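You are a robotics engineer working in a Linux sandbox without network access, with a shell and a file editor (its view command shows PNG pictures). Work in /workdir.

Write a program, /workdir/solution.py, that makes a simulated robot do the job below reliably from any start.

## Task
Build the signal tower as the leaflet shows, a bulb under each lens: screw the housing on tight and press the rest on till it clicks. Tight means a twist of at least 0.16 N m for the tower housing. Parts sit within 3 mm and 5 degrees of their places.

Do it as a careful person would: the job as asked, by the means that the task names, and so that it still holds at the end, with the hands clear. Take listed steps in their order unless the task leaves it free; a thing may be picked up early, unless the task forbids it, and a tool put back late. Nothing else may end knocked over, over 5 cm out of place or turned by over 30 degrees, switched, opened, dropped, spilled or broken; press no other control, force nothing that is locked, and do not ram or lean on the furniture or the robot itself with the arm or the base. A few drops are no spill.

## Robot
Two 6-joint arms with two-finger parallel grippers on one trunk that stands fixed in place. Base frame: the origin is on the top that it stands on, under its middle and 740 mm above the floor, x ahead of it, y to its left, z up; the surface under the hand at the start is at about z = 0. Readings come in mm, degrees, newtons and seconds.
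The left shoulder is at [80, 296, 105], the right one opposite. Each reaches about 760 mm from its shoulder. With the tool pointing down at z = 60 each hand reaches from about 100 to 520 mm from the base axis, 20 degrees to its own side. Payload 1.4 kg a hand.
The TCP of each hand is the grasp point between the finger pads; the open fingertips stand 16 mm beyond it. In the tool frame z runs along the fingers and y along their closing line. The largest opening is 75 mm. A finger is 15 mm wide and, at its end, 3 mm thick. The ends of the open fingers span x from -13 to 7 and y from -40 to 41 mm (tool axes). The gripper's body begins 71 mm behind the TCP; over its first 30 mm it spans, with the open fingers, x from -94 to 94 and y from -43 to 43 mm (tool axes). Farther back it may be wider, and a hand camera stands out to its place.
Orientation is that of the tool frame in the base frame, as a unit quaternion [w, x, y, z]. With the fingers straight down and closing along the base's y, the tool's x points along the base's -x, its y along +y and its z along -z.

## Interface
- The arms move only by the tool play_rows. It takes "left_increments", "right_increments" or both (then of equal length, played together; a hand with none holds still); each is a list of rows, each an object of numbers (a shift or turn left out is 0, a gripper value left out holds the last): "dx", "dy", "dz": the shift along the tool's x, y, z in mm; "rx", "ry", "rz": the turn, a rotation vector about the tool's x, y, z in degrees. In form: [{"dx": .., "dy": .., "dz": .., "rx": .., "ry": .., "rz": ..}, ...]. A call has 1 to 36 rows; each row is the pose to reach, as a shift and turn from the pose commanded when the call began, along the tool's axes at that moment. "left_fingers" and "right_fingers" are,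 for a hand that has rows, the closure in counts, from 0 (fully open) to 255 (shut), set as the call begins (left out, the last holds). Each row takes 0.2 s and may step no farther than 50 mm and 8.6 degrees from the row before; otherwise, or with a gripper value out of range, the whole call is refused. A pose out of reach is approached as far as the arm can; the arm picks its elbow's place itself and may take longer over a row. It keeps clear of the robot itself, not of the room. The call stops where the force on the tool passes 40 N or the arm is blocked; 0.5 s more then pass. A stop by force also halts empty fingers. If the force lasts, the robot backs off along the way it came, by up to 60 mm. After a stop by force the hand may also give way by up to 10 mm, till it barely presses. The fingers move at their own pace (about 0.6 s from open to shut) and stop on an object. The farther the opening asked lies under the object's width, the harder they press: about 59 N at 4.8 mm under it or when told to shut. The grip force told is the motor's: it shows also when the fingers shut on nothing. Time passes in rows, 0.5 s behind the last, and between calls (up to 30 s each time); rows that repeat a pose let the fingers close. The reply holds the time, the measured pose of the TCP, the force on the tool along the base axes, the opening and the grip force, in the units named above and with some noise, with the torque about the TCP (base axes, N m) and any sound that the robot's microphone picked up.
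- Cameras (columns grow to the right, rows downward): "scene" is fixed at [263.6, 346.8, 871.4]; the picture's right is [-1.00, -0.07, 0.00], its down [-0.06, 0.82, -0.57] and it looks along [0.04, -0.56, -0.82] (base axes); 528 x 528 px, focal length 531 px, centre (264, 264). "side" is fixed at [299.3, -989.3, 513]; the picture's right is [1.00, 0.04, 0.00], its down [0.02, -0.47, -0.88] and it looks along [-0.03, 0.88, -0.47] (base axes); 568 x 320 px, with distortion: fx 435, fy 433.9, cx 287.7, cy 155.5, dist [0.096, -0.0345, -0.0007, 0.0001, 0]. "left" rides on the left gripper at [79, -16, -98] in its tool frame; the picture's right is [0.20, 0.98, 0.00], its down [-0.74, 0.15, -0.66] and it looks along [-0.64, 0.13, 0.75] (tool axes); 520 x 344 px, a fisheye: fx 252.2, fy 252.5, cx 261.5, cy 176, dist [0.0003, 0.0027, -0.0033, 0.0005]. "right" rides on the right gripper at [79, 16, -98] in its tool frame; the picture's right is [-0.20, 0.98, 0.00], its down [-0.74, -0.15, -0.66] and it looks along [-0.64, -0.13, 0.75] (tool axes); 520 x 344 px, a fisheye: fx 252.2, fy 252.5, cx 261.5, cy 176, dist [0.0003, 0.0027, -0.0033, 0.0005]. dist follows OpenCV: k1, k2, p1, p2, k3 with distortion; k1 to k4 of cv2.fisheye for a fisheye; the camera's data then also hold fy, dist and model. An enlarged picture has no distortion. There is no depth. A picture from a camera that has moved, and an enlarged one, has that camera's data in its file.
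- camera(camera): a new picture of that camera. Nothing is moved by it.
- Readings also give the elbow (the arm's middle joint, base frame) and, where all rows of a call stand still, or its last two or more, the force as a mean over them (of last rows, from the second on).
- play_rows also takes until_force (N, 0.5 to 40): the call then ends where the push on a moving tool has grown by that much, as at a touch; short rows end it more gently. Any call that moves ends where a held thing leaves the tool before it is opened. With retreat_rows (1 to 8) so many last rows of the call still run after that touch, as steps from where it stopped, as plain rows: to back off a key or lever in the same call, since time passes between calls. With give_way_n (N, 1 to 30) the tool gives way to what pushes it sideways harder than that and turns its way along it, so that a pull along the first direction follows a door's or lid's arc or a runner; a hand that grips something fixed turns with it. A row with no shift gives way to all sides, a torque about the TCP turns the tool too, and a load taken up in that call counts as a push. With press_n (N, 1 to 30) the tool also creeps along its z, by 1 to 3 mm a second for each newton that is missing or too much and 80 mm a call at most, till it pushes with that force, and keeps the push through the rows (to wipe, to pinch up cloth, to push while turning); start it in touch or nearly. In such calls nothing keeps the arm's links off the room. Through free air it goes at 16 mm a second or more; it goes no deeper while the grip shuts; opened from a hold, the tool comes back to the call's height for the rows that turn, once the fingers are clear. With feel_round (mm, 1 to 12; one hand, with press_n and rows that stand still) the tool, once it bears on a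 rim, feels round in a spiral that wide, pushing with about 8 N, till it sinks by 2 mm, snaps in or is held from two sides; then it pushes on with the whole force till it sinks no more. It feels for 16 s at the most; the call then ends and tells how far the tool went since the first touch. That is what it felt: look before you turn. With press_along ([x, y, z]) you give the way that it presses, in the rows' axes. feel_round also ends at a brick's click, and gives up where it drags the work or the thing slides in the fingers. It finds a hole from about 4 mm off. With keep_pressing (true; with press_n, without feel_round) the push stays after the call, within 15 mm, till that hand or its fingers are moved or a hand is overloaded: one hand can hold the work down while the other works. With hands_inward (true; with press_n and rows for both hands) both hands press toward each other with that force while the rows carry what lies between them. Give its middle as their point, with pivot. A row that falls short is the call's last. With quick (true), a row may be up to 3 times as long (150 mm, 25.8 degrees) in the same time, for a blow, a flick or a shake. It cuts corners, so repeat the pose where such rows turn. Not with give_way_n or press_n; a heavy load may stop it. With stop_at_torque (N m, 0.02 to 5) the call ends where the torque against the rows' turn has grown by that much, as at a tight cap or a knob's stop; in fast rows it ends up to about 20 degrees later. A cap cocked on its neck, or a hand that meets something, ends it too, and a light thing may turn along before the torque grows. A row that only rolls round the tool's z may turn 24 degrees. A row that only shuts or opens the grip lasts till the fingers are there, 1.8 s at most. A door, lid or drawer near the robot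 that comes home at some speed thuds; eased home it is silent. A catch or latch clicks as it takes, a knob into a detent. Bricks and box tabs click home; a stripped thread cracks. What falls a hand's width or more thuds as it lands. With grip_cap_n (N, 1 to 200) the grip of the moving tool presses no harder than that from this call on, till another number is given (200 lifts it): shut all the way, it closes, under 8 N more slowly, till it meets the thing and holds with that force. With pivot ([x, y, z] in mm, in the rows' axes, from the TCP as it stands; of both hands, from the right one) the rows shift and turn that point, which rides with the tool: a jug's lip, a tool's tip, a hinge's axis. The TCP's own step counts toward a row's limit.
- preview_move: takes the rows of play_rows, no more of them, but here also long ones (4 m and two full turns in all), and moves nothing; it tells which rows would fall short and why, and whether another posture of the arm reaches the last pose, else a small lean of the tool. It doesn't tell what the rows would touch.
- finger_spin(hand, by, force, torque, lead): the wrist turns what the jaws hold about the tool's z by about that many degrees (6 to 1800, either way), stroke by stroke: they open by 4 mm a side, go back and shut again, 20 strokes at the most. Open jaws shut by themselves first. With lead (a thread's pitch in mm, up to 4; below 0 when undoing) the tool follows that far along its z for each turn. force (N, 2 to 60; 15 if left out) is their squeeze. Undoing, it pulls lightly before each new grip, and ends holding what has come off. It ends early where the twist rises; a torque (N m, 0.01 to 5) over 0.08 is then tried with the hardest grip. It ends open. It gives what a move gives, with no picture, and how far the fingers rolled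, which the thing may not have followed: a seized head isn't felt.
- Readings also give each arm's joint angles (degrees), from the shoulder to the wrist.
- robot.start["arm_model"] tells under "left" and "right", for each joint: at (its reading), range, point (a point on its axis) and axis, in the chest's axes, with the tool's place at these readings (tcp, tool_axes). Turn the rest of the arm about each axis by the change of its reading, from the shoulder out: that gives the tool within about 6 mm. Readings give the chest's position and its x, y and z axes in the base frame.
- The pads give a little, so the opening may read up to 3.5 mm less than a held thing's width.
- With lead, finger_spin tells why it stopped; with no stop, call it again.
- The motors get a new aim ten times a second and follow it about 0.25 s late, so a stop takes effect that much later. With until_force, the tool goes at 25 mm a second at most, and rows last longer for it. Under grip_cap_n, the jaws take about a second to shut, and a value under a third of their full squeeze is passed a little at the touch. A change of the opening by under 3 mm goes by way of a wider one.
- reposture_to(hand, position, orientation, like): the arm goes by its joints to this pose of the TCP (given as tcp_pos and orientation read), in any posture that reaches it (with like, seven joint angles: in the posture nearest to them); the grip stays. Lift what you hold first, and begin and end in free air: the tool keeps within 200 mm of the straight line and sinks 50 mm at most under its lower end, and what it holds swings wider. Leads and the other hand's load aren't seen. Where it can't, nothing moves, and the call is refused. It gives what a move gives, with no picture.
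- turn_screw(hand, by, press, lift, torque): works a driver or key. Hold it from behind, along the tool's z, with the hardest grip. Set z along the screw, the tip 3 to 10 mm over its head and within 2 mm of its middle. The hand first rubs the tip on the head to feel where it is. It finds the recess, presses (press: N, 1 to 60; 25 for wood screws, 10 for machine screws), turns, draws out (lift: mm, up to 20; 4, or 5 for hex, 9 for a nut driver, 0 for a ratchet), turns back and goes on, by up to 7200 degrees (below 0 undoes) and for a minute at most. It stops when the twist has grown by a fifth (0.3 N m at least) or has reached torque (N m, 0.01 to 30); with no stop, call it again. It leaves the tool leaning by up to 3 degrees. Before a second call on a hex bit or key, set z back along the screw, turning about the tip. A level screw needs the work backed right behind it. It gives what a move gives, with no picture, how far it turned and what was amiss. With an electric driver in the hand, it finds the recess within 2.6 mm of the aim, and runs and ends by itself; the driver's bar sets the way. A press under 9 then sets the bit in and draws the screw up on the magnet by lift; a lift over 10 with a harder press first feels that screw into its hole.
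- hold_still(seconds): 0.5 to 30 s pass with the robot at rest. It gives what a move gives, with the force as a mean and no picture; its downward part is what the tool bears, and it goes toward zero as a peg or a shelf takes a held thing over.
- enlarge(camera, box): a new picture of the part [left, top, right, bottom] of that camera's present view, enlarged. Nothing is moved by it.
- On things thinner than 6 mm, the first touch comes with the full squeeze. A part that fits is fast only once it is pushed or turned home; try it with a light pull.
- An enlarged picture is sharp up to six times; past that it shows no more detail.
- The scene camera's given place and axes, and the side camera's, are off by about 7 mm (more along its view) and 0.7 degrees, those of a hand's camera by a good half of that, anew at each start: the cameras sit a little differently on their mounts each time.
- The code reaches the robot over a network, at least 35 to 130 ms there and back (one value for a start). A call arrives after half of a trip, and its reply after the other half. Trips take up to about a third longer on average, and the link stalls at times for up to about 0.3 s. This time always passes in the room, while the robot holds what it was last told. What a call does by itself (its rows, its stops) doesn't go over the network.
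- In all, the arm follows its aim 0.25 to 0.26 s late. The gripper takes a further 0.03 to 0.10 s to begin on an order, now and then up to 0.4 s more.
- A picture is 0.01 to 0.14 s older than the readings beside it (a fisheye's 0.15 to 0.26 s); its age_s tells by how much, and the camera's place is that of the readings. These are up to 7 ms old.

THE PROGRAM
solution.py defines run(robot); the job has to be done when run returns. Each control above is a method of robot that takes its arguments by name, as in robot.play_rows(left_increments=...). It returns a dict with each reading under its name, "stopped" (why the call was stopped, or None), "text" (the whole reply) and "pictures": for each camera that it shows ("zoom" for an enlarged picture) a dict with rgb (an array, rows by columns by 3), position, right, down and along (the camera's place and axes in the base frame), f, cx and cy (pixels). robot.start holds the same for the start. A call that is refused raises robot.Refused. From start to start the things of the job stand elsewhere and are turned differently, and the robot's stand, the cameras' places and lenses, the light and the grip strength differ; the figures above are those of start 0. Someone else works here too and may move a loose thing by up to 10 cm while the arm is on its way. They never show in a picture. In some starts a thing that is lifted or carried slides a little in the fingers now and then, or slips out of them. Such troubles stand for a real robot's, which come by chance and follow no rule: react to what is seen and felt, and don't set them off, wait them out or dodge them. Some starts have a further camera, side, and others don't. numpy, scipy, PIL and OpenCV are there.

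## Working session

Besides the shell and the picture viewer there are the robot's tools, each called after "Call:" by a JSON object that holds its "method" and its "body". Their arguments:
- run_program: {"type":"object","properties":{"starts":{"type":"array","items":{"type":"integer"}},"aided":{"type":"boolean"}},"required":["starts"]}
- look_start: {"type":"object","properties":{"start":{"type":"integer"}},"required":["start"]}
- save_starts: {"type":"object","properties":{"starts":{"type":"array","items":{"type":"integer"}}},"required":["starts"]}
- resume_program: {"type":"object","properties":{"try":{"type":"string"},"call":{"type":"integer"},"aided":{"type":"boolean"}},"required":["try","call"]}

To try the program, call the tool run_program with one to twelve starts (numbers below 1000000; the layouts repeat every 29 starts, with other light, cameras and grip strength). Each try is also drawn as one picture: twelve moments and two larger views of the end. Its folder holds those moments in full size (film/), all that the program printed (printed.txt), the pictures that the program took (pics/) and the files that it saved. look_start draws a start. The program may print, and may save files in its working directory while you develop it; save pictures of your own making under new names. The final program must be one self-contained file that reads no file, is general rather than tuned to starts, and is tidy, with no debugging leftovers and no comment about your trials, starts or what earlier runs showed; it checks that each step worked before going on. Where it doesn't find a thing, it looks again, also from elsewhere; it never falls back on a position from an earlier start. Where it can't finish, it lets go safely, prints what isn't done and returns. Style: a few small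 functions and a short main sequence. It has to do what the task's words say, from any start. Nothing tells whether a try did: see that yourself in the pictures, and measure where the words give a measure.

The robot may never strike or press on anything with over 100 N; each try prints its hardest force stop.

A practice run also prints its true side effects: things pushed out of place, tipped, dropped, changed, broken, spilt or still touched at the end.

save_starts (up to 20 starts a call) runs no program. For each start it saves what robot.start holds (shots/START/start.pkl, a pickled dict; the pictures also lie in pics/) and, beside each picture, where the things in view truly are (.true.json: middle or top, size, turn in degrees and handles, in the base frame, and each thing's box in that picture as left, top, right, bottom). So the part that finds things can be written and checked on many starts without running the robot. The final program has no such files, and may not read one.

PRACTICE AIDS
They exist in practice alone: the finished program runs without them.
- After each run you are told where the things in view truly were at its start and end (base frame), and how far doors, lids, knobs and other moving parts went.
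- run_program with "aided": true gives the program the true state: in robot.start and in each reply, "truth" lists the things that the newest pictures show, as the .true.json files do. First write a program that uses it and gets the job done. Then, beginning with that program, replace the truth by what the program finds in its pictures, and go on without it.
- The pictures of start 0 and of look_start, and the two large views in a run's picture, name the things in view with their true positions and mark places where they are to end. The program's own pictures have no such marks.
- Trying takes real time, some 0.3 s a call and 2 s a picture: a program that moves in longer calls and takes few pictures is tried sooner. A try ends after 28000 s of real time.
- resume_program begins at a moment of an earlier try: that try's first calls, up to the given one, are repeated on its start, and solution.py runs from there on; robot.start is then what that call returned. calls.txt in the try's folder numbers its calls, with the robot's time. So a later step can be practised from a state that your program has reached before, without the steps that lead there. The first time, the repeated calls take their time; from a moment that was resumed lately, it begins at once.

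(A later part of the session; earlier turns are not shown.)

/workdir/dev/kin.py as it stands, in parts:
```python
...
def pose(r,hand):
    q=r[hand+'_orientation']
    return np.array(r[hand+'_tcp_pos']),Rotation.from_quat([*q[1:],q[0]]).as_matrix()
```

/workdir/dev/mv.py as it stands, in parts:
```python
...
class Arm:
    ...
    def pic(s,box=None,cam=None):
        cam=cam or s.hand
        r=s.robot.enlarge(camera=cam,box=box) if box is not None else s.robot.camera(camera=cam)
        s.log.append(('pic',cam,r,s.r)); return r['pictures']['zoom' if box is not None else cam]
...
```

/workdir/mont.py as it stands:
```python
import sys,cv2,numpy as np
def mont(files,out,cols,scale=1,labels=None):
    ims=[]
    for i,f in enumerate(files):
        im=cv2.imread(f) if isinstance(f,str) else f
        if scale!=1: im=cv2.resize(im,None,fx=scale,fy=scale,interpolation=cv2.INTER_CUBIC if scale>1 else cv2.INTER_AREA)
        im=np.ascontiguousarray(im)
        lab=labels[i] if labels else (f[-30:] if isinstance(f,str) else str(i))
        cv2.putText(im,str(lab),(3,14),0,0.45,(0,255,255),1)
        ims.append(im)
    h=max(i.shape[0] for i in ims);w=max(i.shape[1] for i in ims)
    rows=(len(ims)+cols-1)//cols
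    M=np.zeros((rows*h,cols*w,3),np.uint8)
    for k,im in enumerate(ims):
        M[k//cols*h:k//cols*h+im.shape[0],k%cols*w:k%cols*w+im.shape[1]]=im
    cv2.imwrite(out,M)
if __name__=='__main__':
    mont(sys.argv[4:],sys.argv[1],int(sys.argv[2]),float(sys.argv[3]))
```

```bash
cd /workdir/dev; cat > cam.py <<'E'
import numpy as np, cv2
from scipy.spatial.transform import Rotation
class View:
    def __init__(s,pic):
        s.pic=pic; s.rgb=pic['rgb']; s.p=np.array(pic['position'],float)
        R=np.stack([pic['right'],pic['down'],pic['along']],1)
        s.R=Rotation.from_matrix(R).as_matrix()
        s.f=np.array([pic['f'],pic.get('fy',pic['f'])]); s.c=np.array([pic['cx'],pic['cy']])
        s.model=pic.get('model'); s.k=pic.get('dist')
    def project(s,P):
        Q=(np.asarray(P,float)-s.p)@s.R
        if s.model=='fisheye':
            r=np.hypot(Q[...,0],Q[...,1])+1e-9; t=np.arctan2(r,Q[...,2]); t2=t*t; k=s.k
            xy=Q[...,:2]*(t*(1+t2*(k[0]+t2*(k[1]+t2*(k[2]+t2*k[3]))))/r)[...,None]
        else:
            xy=Q[...,:2]/np.maximum(Q[...,2:],1e-3)
            if s.model=='radial':
                r2=np.minimum((xy**2).sum(-1,keepdims=True),1); xy=xy*(1+s.k[0]*r2+s.k[1]*r2*r2)
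        return xy*s.f+s.c-0.5
def circle(c,r,n=48):
    a=np.linspace(0,2*np.pi,n,endpoint=False); return np.array(c)+r*np.stack([np.cos(a),np.sin(a),0*a],1)
def draw(im,v,P,col=(0,255,0),sc=1):
    uv=(v.project(P)+0.5)*sc-0.5
    if np.abs(uv).max()<1e4: cv2.polylines(im,[np.round(uv*16).astype(np.int32)],True,col,1,cv2.LINE_AA,4)
E
cat > t1.py <<'E'
import pickle,sys
sys.path.insert(0,'..')
from mont import mont
from cam import *
ims=[]
for s in (14,18,23):
  L=pickle.load(open(f'../runs/006_start{s}/log.pkl','rb'))
  P=[e for e in L if e[0]=='pic']
  for i in (2,5,20):
    r=P[i][2]; v=View(list(r['pictures'].values())[0]); im=v.rgb[...,::-1].copy()
    for t in L[0][1]['truth']:
        if t['name']=='leaflet': continue
        draw(im,v,circle([*t['centre'][:2],t['size'][2]],{'led bulb':8,'tower cap':24}.get(t['name'],19)))
    ims.append(im)
mont(ims,'../v/a.png',3)
E
python3 t1.py
```

```text
(no output)
```

View /workdir/v/a.png

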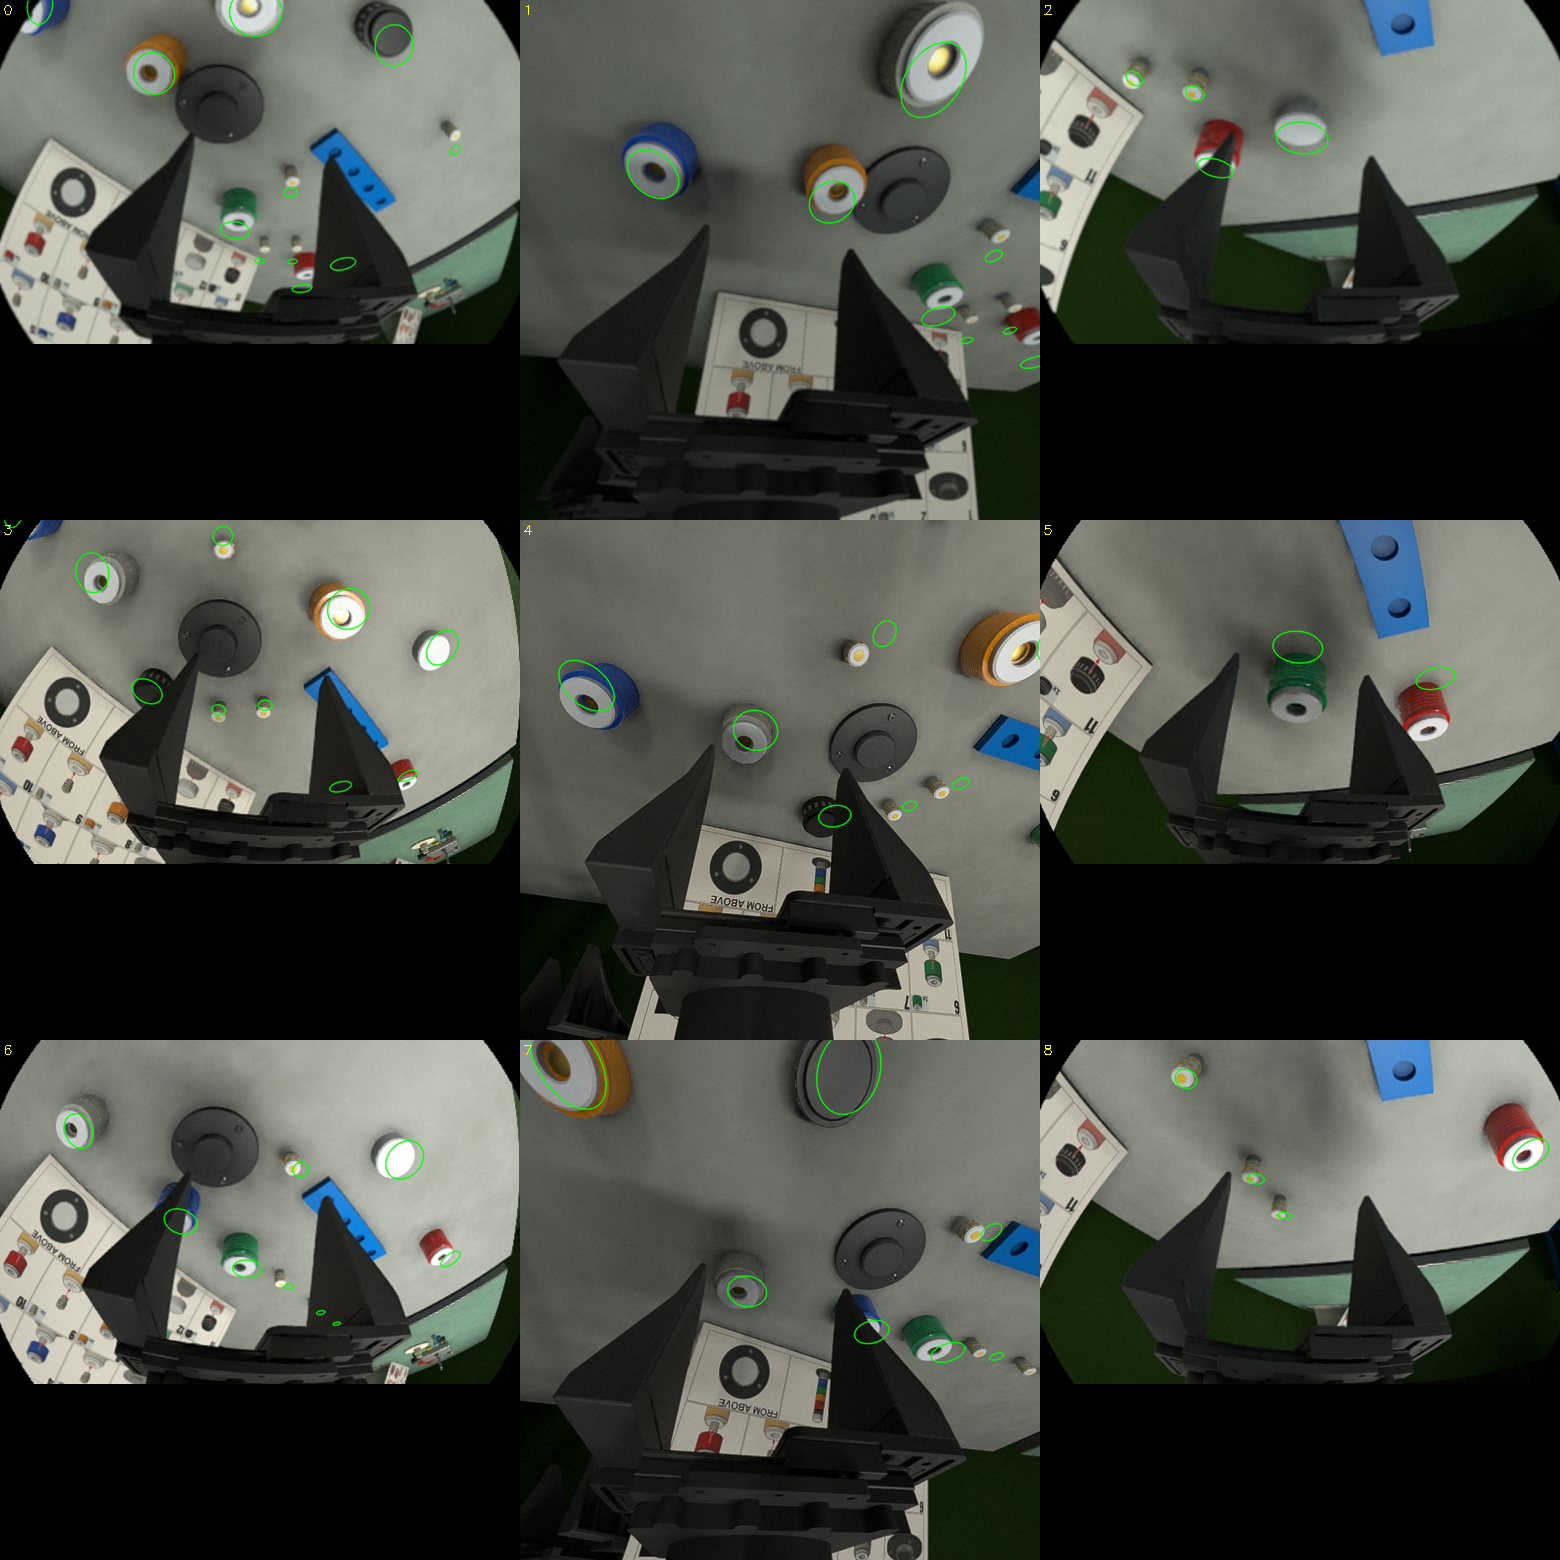

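```bash
cd /workdir; cat > solution.py <<'E'
import sys; sys.path.insert(0,'/workdir/dev')
from mv import *
from cam import *
def run(robot):
    log=[('start',robot.start)]
    A=Arm(robot,'left',log)
    T=robot.start['truth']
    things=[t['centre'] for t in T if t['name']!='leaflet']+[[352,215,10]]
    for cam in ('scene','side'):
        v=View(robot.start['pictures'][cam])
        for c in things:
            u,w=v.project(c); h=44 if cam=='scene' else 36
            try: A.pic([max(0,u-h),max(0,w-h),u+h,w+h],cam)
            except Exception as e: print(e); log.append(('none',))
    pickle.dump(log,open('log.pkl','wb'))
E
```

```text
(no output)
```

Call:
{"method": "run_program", "body": {"starts": [14], "aided": true}}

```text
start 14: the program ran to its end; ended at 3 s after 24 calls; force stops 0; side effects: none; picture: runs/007_start14/film.png
truly, at the start (base frame, mm): tower housing middle [249.0, 247.0, 21.0], turned -4.0 degrees; led bulb middle [610.0, 313.0, 13.0], turned -157.0 degrees; lens middle [207.0, 48.0, 21.0], turned 125.0 degrees; led bulb middle [445.0, 291.0, 13.0], turned 76.0 degrees; lens middle [503.0, 223.0, 21.0], turned -176.0 degrees; led bulb middle [370.0, 498.0, 13.0], turned -165.0 degrees; lens middle [296.0, 162.0, 21.0], turned 82.0 degrees; led bulb middle [608.0, 258.0, 13.0], turned -22.0 degrees; lens middle [694.0, 341.0, 21.0], turned 160.0 degrees; buzzer middle [264.0, 366.0, 16.0], turned 177.0 degrees; tower cap middle [639.0, 413.0, 10.0], turned -175.0 degrees; leaflet middle [590.0, 37.0, 133.0], turned -138.0 degrees
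truly, at the end (base frame, mm): tower housing middle [249.0, 247.0, 21.0], turned -4.0 degrees; led bulb middle [610.0, 313.0, 13.0], turned -157.0 degrees; lens middle [207.0, 48.0, 21.0], turned 125.0 degrees; led bulb middle [445.0, 291.0, 13.0], turned 76.0 degrees; lens middle [503.0, 223.0, 21.0], turned -176.0 degrees; led bulb middle [370.0, 498.0, 13.0], turned -165.0 degrees; lens middle [296.0, 162.0, 21.0], turned 82.0 degrees; led bulb middle [608.0, 258.0, 13.0], turned -22.0 degrees; lens middle [694.0, 341.0, 21.0], turned 160.0 degrees; buzzer middle [264.0, 366.0, 16.0], turned 177.0 degrees; tower cap middle [639.0, 413.0, 10.0], turned -175.0 degrees; leaflet middle [590.0, 37.0, 133.0], turned -138.0 degrees
```

```bash
cd /workdir; d=$(ls -d runs/*_start14 | tail -1); echo $d; python3 -c "
import pickle,cv2
from mont import mont
L=pickle.load(open('$d/log.pkl','rb'))[1:]
ims=[]
for i in (0,1,4,9,10,11):
  for j in (0,12):
    if L[i+j][0]=='pic':
        im=L[i+j][2]['pictures']['zoom']['rgb'][...,::-1]; h=im.shape[0]; print(im.shape)
        ims.append(cv2.resize(im[h//8:h-h//8,h//8:h-h//8],(400,400)))
mont(ims,'v/a.png',4)
"
```

```text
runs/007_start14
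(528, 528, 3)
(319, 568, 3)
(528, 528, 3)
(319, 568, 3)
(528, 528, 3)
(319, 568, 3)
(528, 528, 3)
(319, 568, 3)
(528, 528, 3)
(319, 568, 3)
(528, 528, 3)
(319, 568, 3)
```

View /workdir/v/a.png

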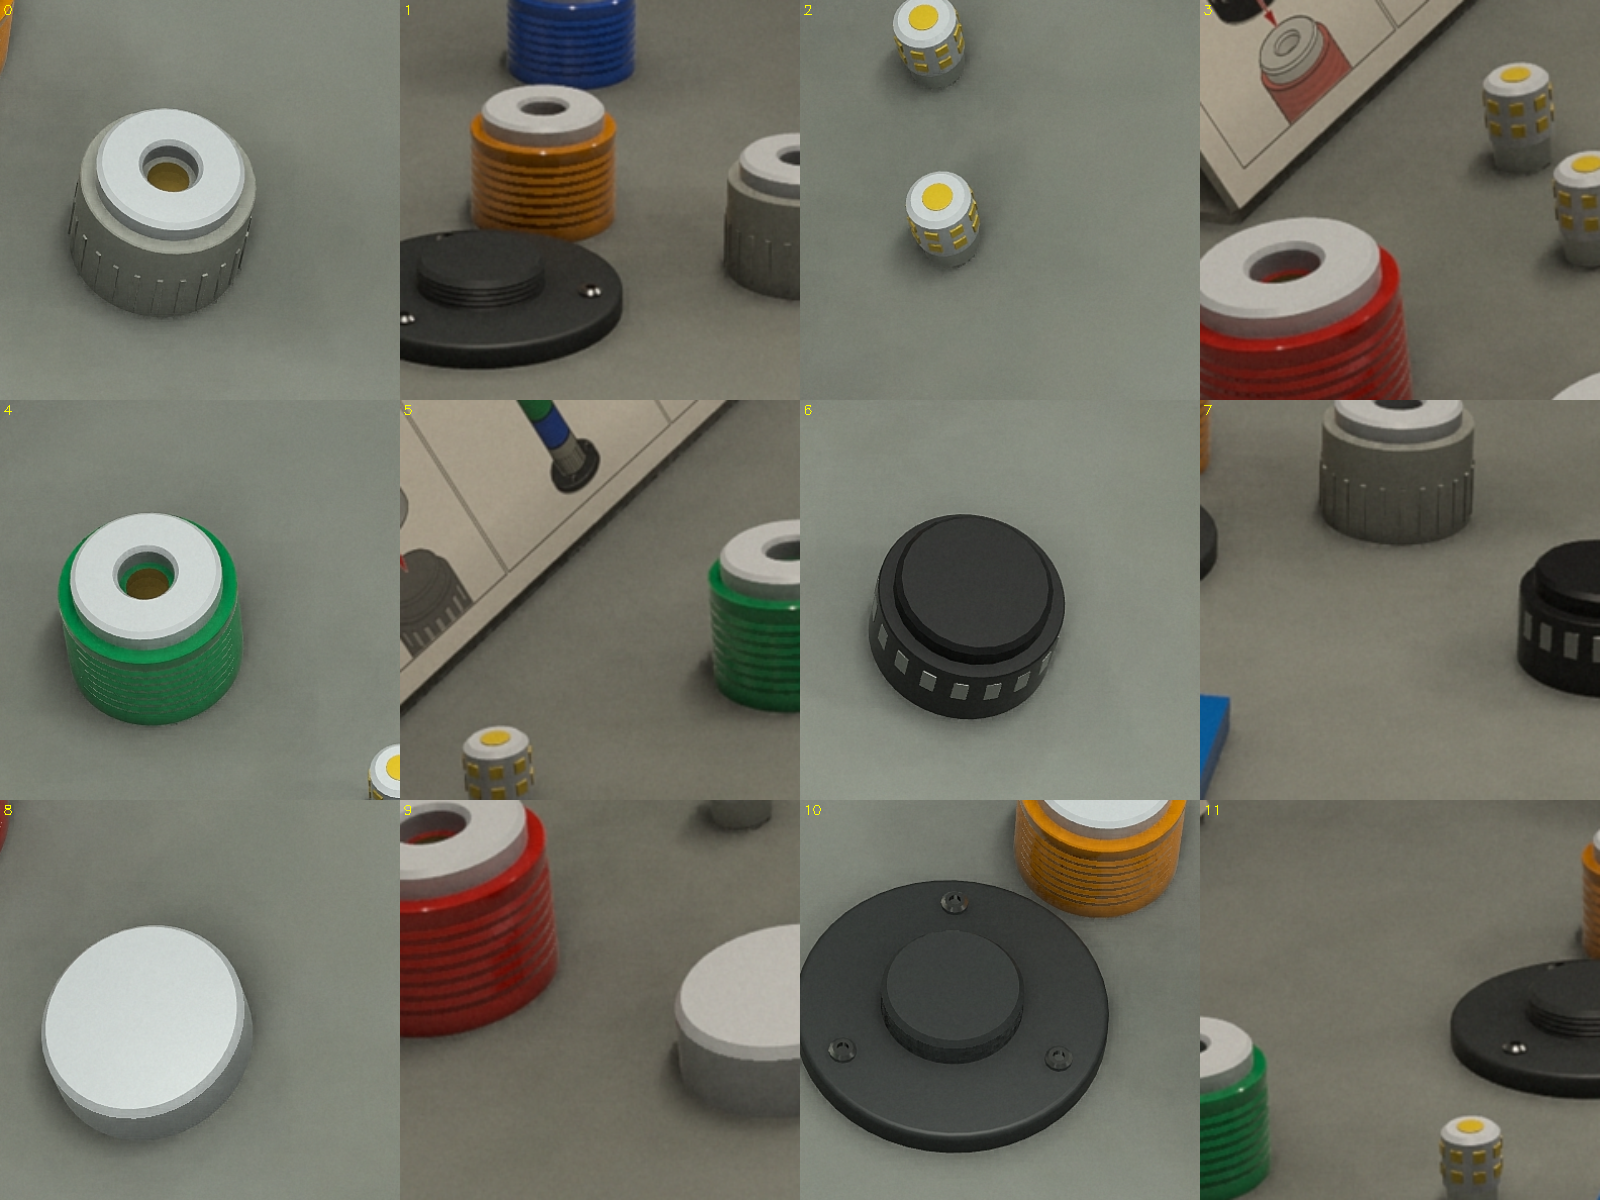

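```bash
cd /workdir/dev; cat > t2.py <<'E'
import pickle,sys
sys.path.insert(0,'..')
from mont import mont
from cam import *
from scipy.optimize import least_squares
L=pickle.load(open('../runs/007_start14/log.pkl','rb'))
T=[t['centre'] for t in L[0][1]['truth'] if t['name']!='leaflet']+[[352,215,10]]
L=L[1:]
def sample(im,uv): return cv2.remap(im,uv[...,0].astype(np.float32),uv[...,1].astype(np.float32),cv2.INTER_CUBIC)
# section plots: image resampled on the vertical plane through the axis, facing the camera, and on the plane containing the camera
out=[]
for i,j,rt,zt in [(0,0,19.5,41),(4,0,19.5,41),(9,0,19.5,31),(10,0,23,19),(1,0,3.7,26),(11,0,45,7)]:
    v=View(L[i+j][2]['pictures']['zoom']); im=v.rgb.astype(np.float32)
    g=cv2.GaussianBlur(im,(0,0),1.2); G=np.hypot(cv2.Sobel(g,-1,1,0),cv2.Sobel(g,-1,0,1)).sum(2)
    c=np.array([*T[i][:2],zt],float)
    xs=np.arange(-24,24,.4); D=np.stack(np.meshgrid(xs,xs,[0]),-1).reshape(-1,3)
    best=None
    S=np.sqrt(sample(G,v.project(c+D[:,None]+circle([0,0,0],rt,90)))).mean(1); c=c+D[S.argmax()]
    xs=np.arange(-1,1,.05); D=np.stack(np.meshgrid(xs,xs,[0]),-1).reshape(-1,3)
    S=np.sqrt(np.abs(sample(G,v.project(c+D[:,None]+circle([0,0,0],rt,90))))).mean(1); c=c+D[S.argmax()]
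    rr=np.arange(1,50 if rt>30 else 28,.1); zz=np.arange(44,-3,-.1)
    u=v.p-c; a0=np.arctan2(u[1],u[0]); A=a0+np.radians(np.linspace(-100,100,60))
    P=np.stack(np.broadcast_arrays(c[0]+rr[None,:,None]*np.cos(A),c[1]+rr[None,:,None]*np.sin(A),zz[:,None,None]),-1)
    M=np.sqrt(np.abs(sample(G,v.project(P.reshape(len(zz),-1,3))))).reshape(len(zz),len(rr),-1).mean(2)
    from scipy.ndimage import maximum_filter
    pk=np.argwhere((M==maximum_filter(M,7))&(M>0.55*M.max()))
    print(i,c.round(1),[(round(rr[b],1).item(),round(zz[a],1).item(),round(float(M[a,b]),1)) for a,b in pk][:22])
    out.append(cv2.applyColorMap((M/M.max()*255).astype(np.uint8),cv2.COLORMAP_JET)[:,-270:])
mont(out,'../v/a.png',6)
E
python3 t2.py
```

```text
0 [229.6 222.   41. ] [(1.1, 9.5, 15.8), (11.8, 3.3, 8.8), (10.9, -0.0, 9.3), (10.6, -1.2, 9.4), (10.3, -2.2, 9.3), (10.2, -2.9, 9.3)]
4 [504.3 200.   41. ] [(1.0, 31.6, 20.4), (8.1, 18.7, 12.3), (7.5, 17.1, 12.7), (9.3, 3.7, 11.3), (9.0, -1.5, 12.2), (8.9, -2.2, 12.2)]
9 [257.2 341.4  31. ] [(1.0, 17.2, 20.6)]
10 [630.7 389.8  19. ] [(19.5, 43.5, 6.0), (19.1, 42.5, 6.0), (17.5, 37.9, 6.2), (16.9, 35.7, 6.3), (16.0, 32.6, 6.3), (14.9, 29.3, 6.6), (16.0, 27.0, 4.9), (13.8, 25.9, 6.9), (13.3, 24.2, 7.1), (12.7, 22.1, 7.2), (12.4, 20.8, 7.2), (11.6, 18.2, 7.3), (11.3, 16.7, 7.4), (10.6, 13.9, 7.7), (10.4, 13.0, 7.7), (9.8, 10.4, 8.0), (9.6, 9.3, 8.0), (9.3, 7.9, 8.0), (8.5, 4.8, 8.4), (8.0, 2.1, 8.6), (6.7, 0.4, 8.2), (7.4, -1.2, 8.9)]
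1 [619.1 305.9  26. ] [(1.0, 19.7, 14.6), (1.0, 16.9, 12.4), (1.0, 9.9, 16.2), (1.0, 3.3, 19.0), (2.1, -0.1, 13.0), (1.0, -1.8, 13.8)]
11 [339.4 190.    7. ] [(3.9, 44.0, 8.2), (5.5, 44.0, 7.6), (8.1, 44.0, 7.1), (1.0, 43.8, 8.6), (10.1, 43.6, 7.2), (11.8, 43.2, 9.0), (5.3, 42.9, 7.5), (5.5, 42.4, 7.5), (8.2, 42.4, 7.0), (11.2, 42.4, 9.2), (3.3, 42.0, 8.2), (8.0, 41.7, 7.0), (10.7, 41.6, 9.4), (24.1, 41.2, 7.0), (5.1, 41.1, 7.5), (10.3, 40.9, 9.6), (23.0, 40.7, 7.0), (3.1, 40.1, 8.1), (1.0, 39.8, 9.2), (9.6, 39.8, 9.4), (4.5, 39.7, 7.5), (6.6, 39.2, 6.9)]/workdir/dev/t2.py:18: RuntimeWarning: invalid value encountered in sqrt
  S=np.sqrt(sample(G,v.project(c+D[:,None]+circle([0,0,0],rt,90)))).mean(1); c=c+D[S.argmax()]
```

```bash
cd /workdir/dev; cat > fit.py <<'E'
import numpy as np, cv2
from cam import *
UP=np.array([0.,0.,1.])
def unit(v): return v/np.linalg.norm(v,axis=-1,keepdims=True)
# outline (r,z) from foot to top, further rings
SHAPES={
 'lens':([(25,0),(25,34),(21,34),(21,39.5),(19.5,41)],[(9,41)]),
 'buzzer':([(25,0),(25,24),(21,24),(21,29.5),(19.5,31)],[]),
 'cap':([(25,0),(25,17),(23,19)],[]),
 'bulb':([(7,0),(7,8),(8,8),(8,24.5),(6.5,26)],[(3.7,26)]),
 'base':([(45,0),(45,8),(20,8),(20,18.5),(18.5,20)],[]),
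}
def axes_about(a,x):
    y=unit(np.cross(a,x)); return np.stack([np.cross(y,a),y,a],1)
def edges(shape,foot,axis,eye,n=40):
    prof,marks=SHAPES[shape] if isinstance(shape,str) else shape
    prof=np.array(prof,float)
    F=axes_about(axis,eye-foot); e=(eye-foot)@F
    P,T,I=[],[],[]
    a=(np.arange(n)+.5)*2*np.pi/n
    for i,(r,z) in enumerate([*prof,*marks]):
        P.append(np.c_[r*np.cos(a),r*np.sin(a),z+0*a]); T.append(np.c_[-np.sin(a),np.cos(a),0*a]); I+=[i]*n
    for i,((r,z0),(r1,z1)) in enumerate(zip(prof,prof[1:])):
        if r==r1 and e[0]>r:
            z=np.arange(z0+1,z1-.5,2.); b=np.arccos(r/e[0])
            for s in (-1,1):
                P.append(np.c_[r*np.cos(b)+0*z,s*r*np.sin(b)+0*z,z]); T.append(0*P[-1]+UP); I+=[100+i]*len(z)
    P,T,I=np.vstack(P),np.vstack(T),np.array(I)
    Q=P[:,None]+unit(e-P)[:,None]*np.array([.7,1.5,3,5,8,12,18,26,36])[:,None]
    lim=np.interp(Q[...,2],prof[:,1]+np.arange(len(prof))*1e-6,prof[:,0],left=0,right=0)
    ok=~(np.hypot(Q[...,0],Q[...,1])<lim-.05).any(1)
    return foot+P[ok]@F.T,T[ok]@F.T,I[ok]
def sample(im,uv):
    sh=uv.shape[:-1]; u=uv.reshape(-1,sh[-1],2).astype(np.float32)
    return cv2.remap(im,u,None,cv2.INTER_LINEAR,borderMode=cv2.BORDER_REPLICATE).reshape(*sh,-1)
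def smooth(v,sig):
    key=round(sig,1)
    if not hasattr(v,'cache'): v.cache={}
    if key not in v.cache: v.cache[key]=cv2.GaussianBlur(np.log(v.rgb.astype(np.float32)+12),(0,0),key)
    return v.cache[key]
def normals(v,P,T):
    uv=v.project(P); t=unit(v.project(P+.1*T)-uv); return uv,np.stack([-t[...,1],t[...,0]],-1)
def offsets(v,uv,nr,reach,sig=1.0):
    s=np.linspace(-reach,reach,31); im=smooth(v,sig)
    Q=uv[:,None]+nr[:,None]*s[:,None]
    g=np.linalg.norm(sample(im,Q+.7*nr[:,None])-sample(im,Q-.7*nr[:,None]),axis=-1)
    peak=np.zeros_like(g,bool); peak[:,1:-1]=(g[:,1:-1]>=g[:,:-2])&(g[:,1:-1]>g[:,2:])
    k=np.clip((np.sqrt(g)*peak*np.exp(-(s/reach)**2*1.5)).argmax(1),1,29); i=np.arange(len(k))
    a,b,c=g[i,k-1],g[i,k],g[i,k+1]
    d=s[k]+(s[1]-s[0])*np.clip(.5*(a-c)/np.minimum(a-2*b+c,-1e-9),-.5,.5)
    h,w=im.shape[:2]; inside=(uv>2).all(1)&(uv<[w-3,h-3]).all(1)
    return d,b*peak[i,k]*inside
def refine(v,shape,foot,axis,sd_pos=(30,30,30),sd_tilt=8,reaches=(2.5,1.8,1.2,.8,.6,.6)):
    f0,a0=foot.copy(),axis.copy()
    for mm in reaches:
        P,T,I=edges(shape,foot,axis,v.p); uv,nr=normals(v,P,T)
        px=v.f[0]/np.linalg.norm(foot-v.p)
        d,g=offsets(v,uv,nr,max(mm*px,1.5))
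        J=np.stack([((v.project(P+.1*e)-uv)*nr).sum(1)*10 for e in np.eye(3)],1)
        Jr=np.cross(P-foot,J)[:,:2]
        A=np.c_[J,Jr]; w0=g/(g+.04); sc=max(mm*px/4,.4); w=w0
        pr=1/np.array([*sd_pos,np.radians(sd_tilt),np.radians(sd_tilt)])**2
        x0=np.r_[f0-foot,np.cross(axis,a0)[:2]]
        for _ in range(5):
            H=(A.T*w)@A/sc**2/4+np.diag(pr)
            x=np.linalg.solve(H,(A.T*w)@d/sc**2/4+pr*x0)
            w=w0/(1+((d-A@x)/sc)**2)**2
        foot=foot+x[:3]; axis=Rotation.from_rotvec([*x[3:],0]).apply(axis)
    return foot,axis,w.mean(),np.sqrt(np.diag(np.linalg.inv(H)))
def scan(v,shape,foot,axis,shifts,sig=1.2):
    P,T,I=edges(shape,foot,axis,v.p,24); uv,nr=normals(v,P,T); im=smooth(v,sig)
    Q=v.project(P+shifts[:,None])
    g=np.linalg.norm(sample(im,Q+sig*nr)-sample(im,Q-sig*nr),axis=-1)
    t=nr[:,::-1]*[1,-1]
    h=np.linalg.norm(sample(im,Q+sig*t)-sample(im,Q-sig*t),axis=-1)
    return (g*g/(g*g+4*h*h+.04**2)).mean(1)
def grid(r,step):
    x=np.arange(-r,r+.01,step); return np.stack(np.meshgrid(x,x,[0]),-1).reshape(-1,3)
def overlay(v,items,sc=1,crop=None):
    im=cv2.resize(v.rgb[...,::-1],None,fx=sc,fy=sc,interpolation=cv2.INTER_CUBIC)
    for shape,foot,axis in items:
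        P,T,I=edges(shape,foot,axis,v.p); uv=(v.project(P)+.5)*sc-.5
        for u in uv:
            if np.abs(u).max()<5e3: cv2.circle(im,(int(u[0]*16),int(u[1]*16)),14,(255,0,255),-1,cv2.LINE_AA,4)
    if crop:
        c=uv.mean(0).astype(int); im=cv2.getRectSubPix(im,(crop,crop),tuple(map(float,c)))
    return im
E
cat > t2.py <<'E'
import pickle,sys
sys.path.insert(0,'..')
from mont import mont
from fit import *
np.set_printoptions(precision=2,suppress=True)
L=pickle.load(open('../runs/007_start14/log.pkl','rb'))
T=[t['centre'] for t in L[0][1]['truth'] if t['name']!='leaflet']+[[352,215,10]]
L=L[1:]
out=[]
for i,sh in [(0,'lens'),(6,'lens'),(9,'buzzer'),(10,'cap'),(1,'bulb'),(11,'base')]:
  for j in (0,12):
    v=View(L[i+j][2]['pictures']['zoom']); c=np.array([*T[i][:2],0.])
    D=grid(44,1); c=c+D[scan(v,sh,c,UP,D).argmax()]
    c,a,q,sd=refine(v,sh,c,UP,sd_pos=(30,30,.1),sd_tilt=.1)
    P,Tn,I=edges(sh,c,a,v.p); uv,nr=normals(v,P,Tn); px=v.f[0]/np.linalg.norm(c-v.p)
    print(sh,c,q,px)
    out.append(overlay(v,[(sh,c,a)],min(3,400/px/(110 if sh=='base' else 40 if sh=='bulb' else 70)),400))
mont(out,'../v/a.png',4)
E
python3 t2.py
```

```text
lens [260.62 245.36   0.01] 0.2708909343781006 3.313791706706784
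lens [254.91 250.21  -0.01] 0.44998129543967924 1.7996799819761122
lens [308.4  159.62   0.  ] 0.2512664466904039 3.2112323027950844
lens [300.93 164.86   0.  ] 0.3794499895082658 1.7376625900339513
buzzer [273.79 365.84   0.  ] 0.3811384119850146 3.4993470794670634
buzzer [269.69 368.85  -0.01] 0.32848447792651525 1.9689891230206633
cap [653.   417.65   0.  ] 0.17950657589681482 3.65582415587317
cap [644.64 416.02   0.  ] 0.3615584021716365 2.5198181858862854
bulb [625.93 315.28   0.  ] 0.18003597362701 3.5131022467346535
bulb [614.85 312.97   0.  ] 0.2760201126499116 2.246822542843573
base [367.27 211.49   0.  ] 0.23221535545137137 3.322751949799125
base [358.48 215.35   0.  ] 0.25570751287417665 1.8518851303786568
```

View /workdir/v/a.png

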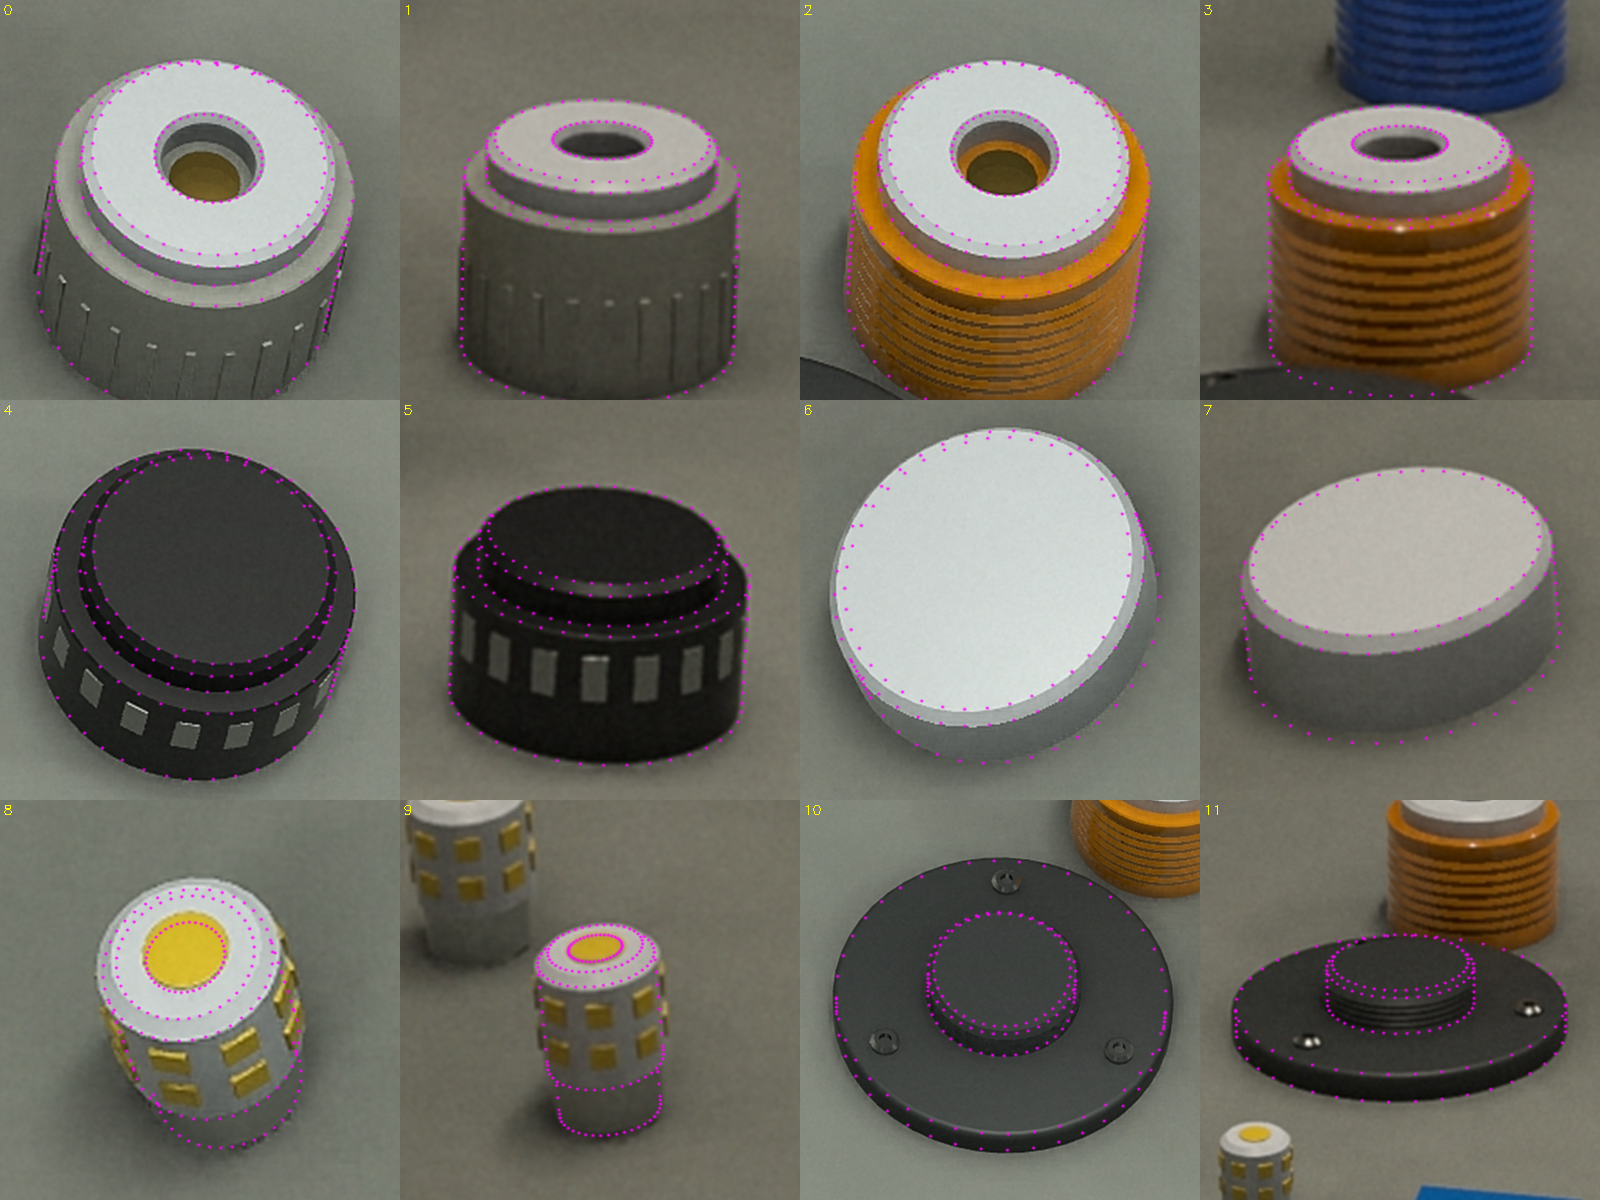

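```bash
cd /workdir/dev; cat > t3.py <<'E'
import pickle,sys,copy
sys.path.insert(0,'..')
from mont import mont
from fit import *
from kin import pose
from scipy.optimize import least_squares
np.set_printoptions(precision=1,suppress=True,linewidth=150)
NAME={'tower housing':'lens','lens':'lens','led bulb':'bulb','buzzer':'buzzer','tower cap':'cap'}
def measure(v,T):
    # per part: image-shift score maps
    im=smooth(v,1.0); res=[]
    xs=np.arange(-60,61,1.5); D=np.stack(np.meshgrid(xs,xs),-1).reshape(-1,2)
    for sh,c in T:
        u=v.project(c)
        if not(-20<u[0]<540 and -20<u[1]<330) or np.linalg.norm(c-v.p)>480 or (c-v.p)@v.R[:,2]<0: continue
        P,Tn,I=edges(sh,c,UP,v.p,16); uv,nr=normals(v,P,Tn); Q=uv+D[:,None]; t=nr[:,::-1]*[1,-1]
        g=np.linalg.norm(sample(im,Q+nr)-sample(im,Q-nr),axis=-1); h=np.linalg.norm(sample(im,Q+t)-sample(im,Q-t),axis=-1)
        S=(g*g/(g*g+4*h*h+.06**2)).mean(1); k=S.argmax()
        if S[k]>.55: res.append((sh,c,v.project(c+[0,0,20])+D[k],S[k]))
    return res
for s in (14,18,23,17):
  L=pickle.load(open(f'../runs/006_start{s}/log.pkl','rb'))
  T=[(NAME[t['name']],np.array([*t['centre'][:2],0.])) for t in L[0][1]['truth'] if t['name']!='leaflet']
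  P=[e for e in L if e[0]=='pic'][::2]
  obs=[]
  for e in P:
    v=View(e[2]['pictures']['left']); obs.append((v,e[3],measure(v,T)))
  print(s,[len(o[2]) for o in obs])
  pickle.dump(obs,open(f'obs{s}.pkl','wb'))
E
time python3 t3.py
cat > t4.py <<'E'
import pickle,sys,copy
from fit import *
from kin import pose
from scipy.optimize import least_squares
np.set_printoptions(precision=1,suppress=True,linewidth=170)
def chain(m,q):
    R=np.eye(3); t=np.array([0,0,105.]); ax=[];pt=[]
    for j in (0,1,3,4,5,6):
        a=unit(np.array(m['axis'][j])); p=np.array(m['point'][j])
        ax.append(R@a); pt.append(R@p+t)
        Rj=Rotation.from_rotvec(a*np.radians(q[j]-m['at'][j])).as_matrix()
        t=t+R@(p-Rj@p); R=R@Rj
    return np.array(ax),np.array(pt)
def grav(ax,pt,tcp):
    ms=[((pt[1]+pt[2])/2,1.5,1),((pt[2]+pt[3])/2,1.0,2),(pt[4],.5,3),((pt[5]+tcp)/2,1.,5)]
    return np.array([sum(ax[j]@np.cross(c-pt[j],[0,0,-m*9.8e-3]) for c,m,k in ms if j<=k) for j in range(6)])
for s in (14,18,23,17):
  obs=pickle.load(open(f'obs{s}.pkl','rb'))
  m=pickle.load(open(f'../shots/{s}/start.pkl','rb'))['arm_model']['left']
  O=[]
  for v,r,ob in obs:
    ax,pt=chain(m,r['left_joint angles']); p,R=pose(r,'left'); O.append((v,ax,pt,grav(ax,pt,p),p,R,ob))
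  def true(x,o):
    v,ax,pt,g,p,R,ob=o; dq=np.radians(x[:6]+x[12:18]*g)
    E=np.eye(3); t=np.zeros(3)
    for a,c,d in zip(ax,pt,dq):
        Rj=Rotation.from_rotvec(a*d).as_matrix(); t=t+E@(c-Rj@c); E=E@Rj
    w=copy.copy(v); w.p=E@(v.p+R@x[6:9])+t; w.R=E@v.R@Rotation.from_rotvec(x[9:12],degrees=True).as_matrix()
    return w,E@p+t-p,E
  def res(x,k):
    out=[]
    for o in O:
        w=true(x,o)[0]
        for sh,c,uv,q in o[-1]: out+=list(w.project(c+[0,0,20])-uv)
    return np.r_[out,x[:6]/4,x[6:9]/2.5,x[9:12]/.3,x[12:]/k]
  for k in (1e-3,.5):
    x=np.zeros(18)
    for fs in (20,6,2): x=least_squares(res,x,args=(k,),loss='cauchy',f_scale=fs).x
    e=np.linalg.norm(res(x,k)[:-18].reshape(-1,2),axis=1)
    print(s,k,'dq',x[:6],'cam',x[6:12],'sag',x[12:].round(2).tolist(),'res pct',np.percentile(e,[25,50,75]))
  for o in O[::4]:
    w,d,E=true(x,o); print('    ',o[4],d,Rotation.from_matrix(E).as_rotvec(degrees=True))
E
time python3 t4.py
```

```text
14 [7, 8, 4, 5, 4, 6, 5, 5, 6, 6, 4, 4, 5, 3, 5, 6, 6, 8]
18 [6, 6, 8, 8, 6, 7, 6, 4, 1, 3, 2, 2, 5, 4, 8, 8, 6, 6]
23 [5, 6, 6, 5, 5, 4, 7, 3, 5, 5, 4, 2, 6, 5, 5, 6, 6, 6]
17 [5, 6, 6, 7, 6, 4, 6, 4, 5, 5, 3, 2, 5, 3, 5, 5, 5, 6]
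14 0.001 dq [ 0.   0.  -1.   0.1  0.1 -0.4] cam [ 8.5 -2.7  6.9 -2.5  0.1  2.2] sag [-0.0, 0.0, -0.0, -0.0, 0.0, 0.0] res pct [1.3 2.1 4.8]
14 0.5 dq [ 0.  -2.6  2.5 -1.3  0.1 -0.4] cam [ 4.3 -1.9  4.6 -1.5  0.1  2.2] sag [-0.0, 0.15, -0.33, 0.45, 0.17, 0.0] res pct [1.2 2.  4.3]
     [304.5 388.9 140.2] [0.4 0.5 2.8] [ 0.8 -1.9 -0.4]
     [213.4 170.5 139.2] [ 0.6 -0.3  2.2] [-1.7 -1.6 -0.4]
     [468.  374.2  99. ] [2.1 0.6 2.1] [ 0.3 -1.2 -0.4]
     [400.7 239.5 128.4] [0.4 0.2 6.2] [-0.1 -1.8 -0.4]
     [253.3 133.3  87.9] [ 1.1 -0.5  2.7] [-1.3 -1.6 -0.4]
18 0.001 dq [ 0.6  1.   2.3 -2.   1.1  0.6] cam [ -3.6   3.  -30.    4.4  -0.2  -0.3] sag [0.0, -0.0, 0.0, 0.0, -0.0, -0.0] res pct [2.4 4.1 9.8]
18 0.5 dq [ 0.9  5.3 -5.3  4.7  2.6 -2.9] cam [ 2.3 -2.3 -8.7 -0.1 -0.2 -4.9] sag [0.0, -0.29, 0.45, 0.12, -15.75, -0.0] res pct [1.5 3.8 7.6]
     [305.2 387.7 139.7] [-6.5  3.7  0.5] [ 0.6  5.7 -3.9]
     [214.2 171.2 140.4] [ 8.1 10.   4.9] [ 7.6  0.4 -4. ]
     [493.4 379.3  98.3] [-10.5   1.6  -0.8] [ 2.2  4.2 -3.6]
     [398.  240.9 129.2] [-6.2  5.9 -7.4] [ 4.3  4.7 -2.8]
     [252.4 134.1  90.2] [-0.   7.8  0.8] [ 5.3  2.3 -3.9]
23 0.001 dq [ 0.5 -0.2  1.1 -0.9  1.6  1.6] cam [ 1.1  2.5 -4.7  0.1  0.  -0.1] sag [0.0, -0.0, 0.0, 0.0, -0.0, -0.0] res pct [0.7 1.1 1.5]
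23 0.5 dq [ 0.5 -0.7  0.1 -0.4  1.6  1.6] cam [ 0.4  2.6 -1.5  0.1  0.  -0.1] sag [-0.0, 0.02, 0.14, 0.17, -0.36, -0.0] res pct [0.6 1.  1.5]
     [304.9 389.9 137.8] [-2.   0.6 -0.8] [1.6 0.3 1.1]
     [214.2 170.7 140.1] [ 0.1  3.2 -0.5] [ 0.9 -1.4  1.1]
     [466.7 373.2  99. ] [-0.7 -0.2  0.2] [1.6 0.1 1.1]
     [397.6 238.2 128.8] [-2.5  1.  -1.2] [ 0.9 -0.2  1.6]
     [249.6 136.3  89.9] [-0.5  2.2 -0.8] [ 1.  -1.3  1.1]
17 0.001 dq [ 0.4  0.1  0.5 -1.   1.6  2.1] cam [ 1.7 -2.5  0.8 -0.2  0.3  0.3] sag [0.0, 0.0, 0.0, 0.0, -0.0, 0.0] res pct [0.7 1.1 1.6]
17 0.5 dq [ 0.4 -0.8  1.1 -1.   1.6  2.1] cam [ 0.2 -2.5  2.5 -0.   0.4  0.4] sag [-0.0, 0.05, -0.07, 0.33, -0.16, 0.01] res pct [0.7 1.  1.5]
     [306.5 389.  141.7] [ 0.6  1.4 -1.3] [ 1.8 -0.3  1.7]
     [214.4 171.4 140.9] [ 1.5  1.3 -0.7] [ 0.4 -1.8  1.7]
     [466.2 375.3 101.7] [ 1.8  0.3 -1.4] [ 1.6 -0.3  1.7]
     [399.7 237.8 129.2] [ 0.3  0.4 -0.2] [ 0.6 -0.7  2.1]
     [250.3 133.4  89.8] [ 1.4  0.3 -1.4] [ 0.6 -1.7  1.7]
real	0m33.656s
user	0m37.657s
sys	0m2.949s

real	0m11.741s
user	0m11.611s
sys	0m0.296s
```

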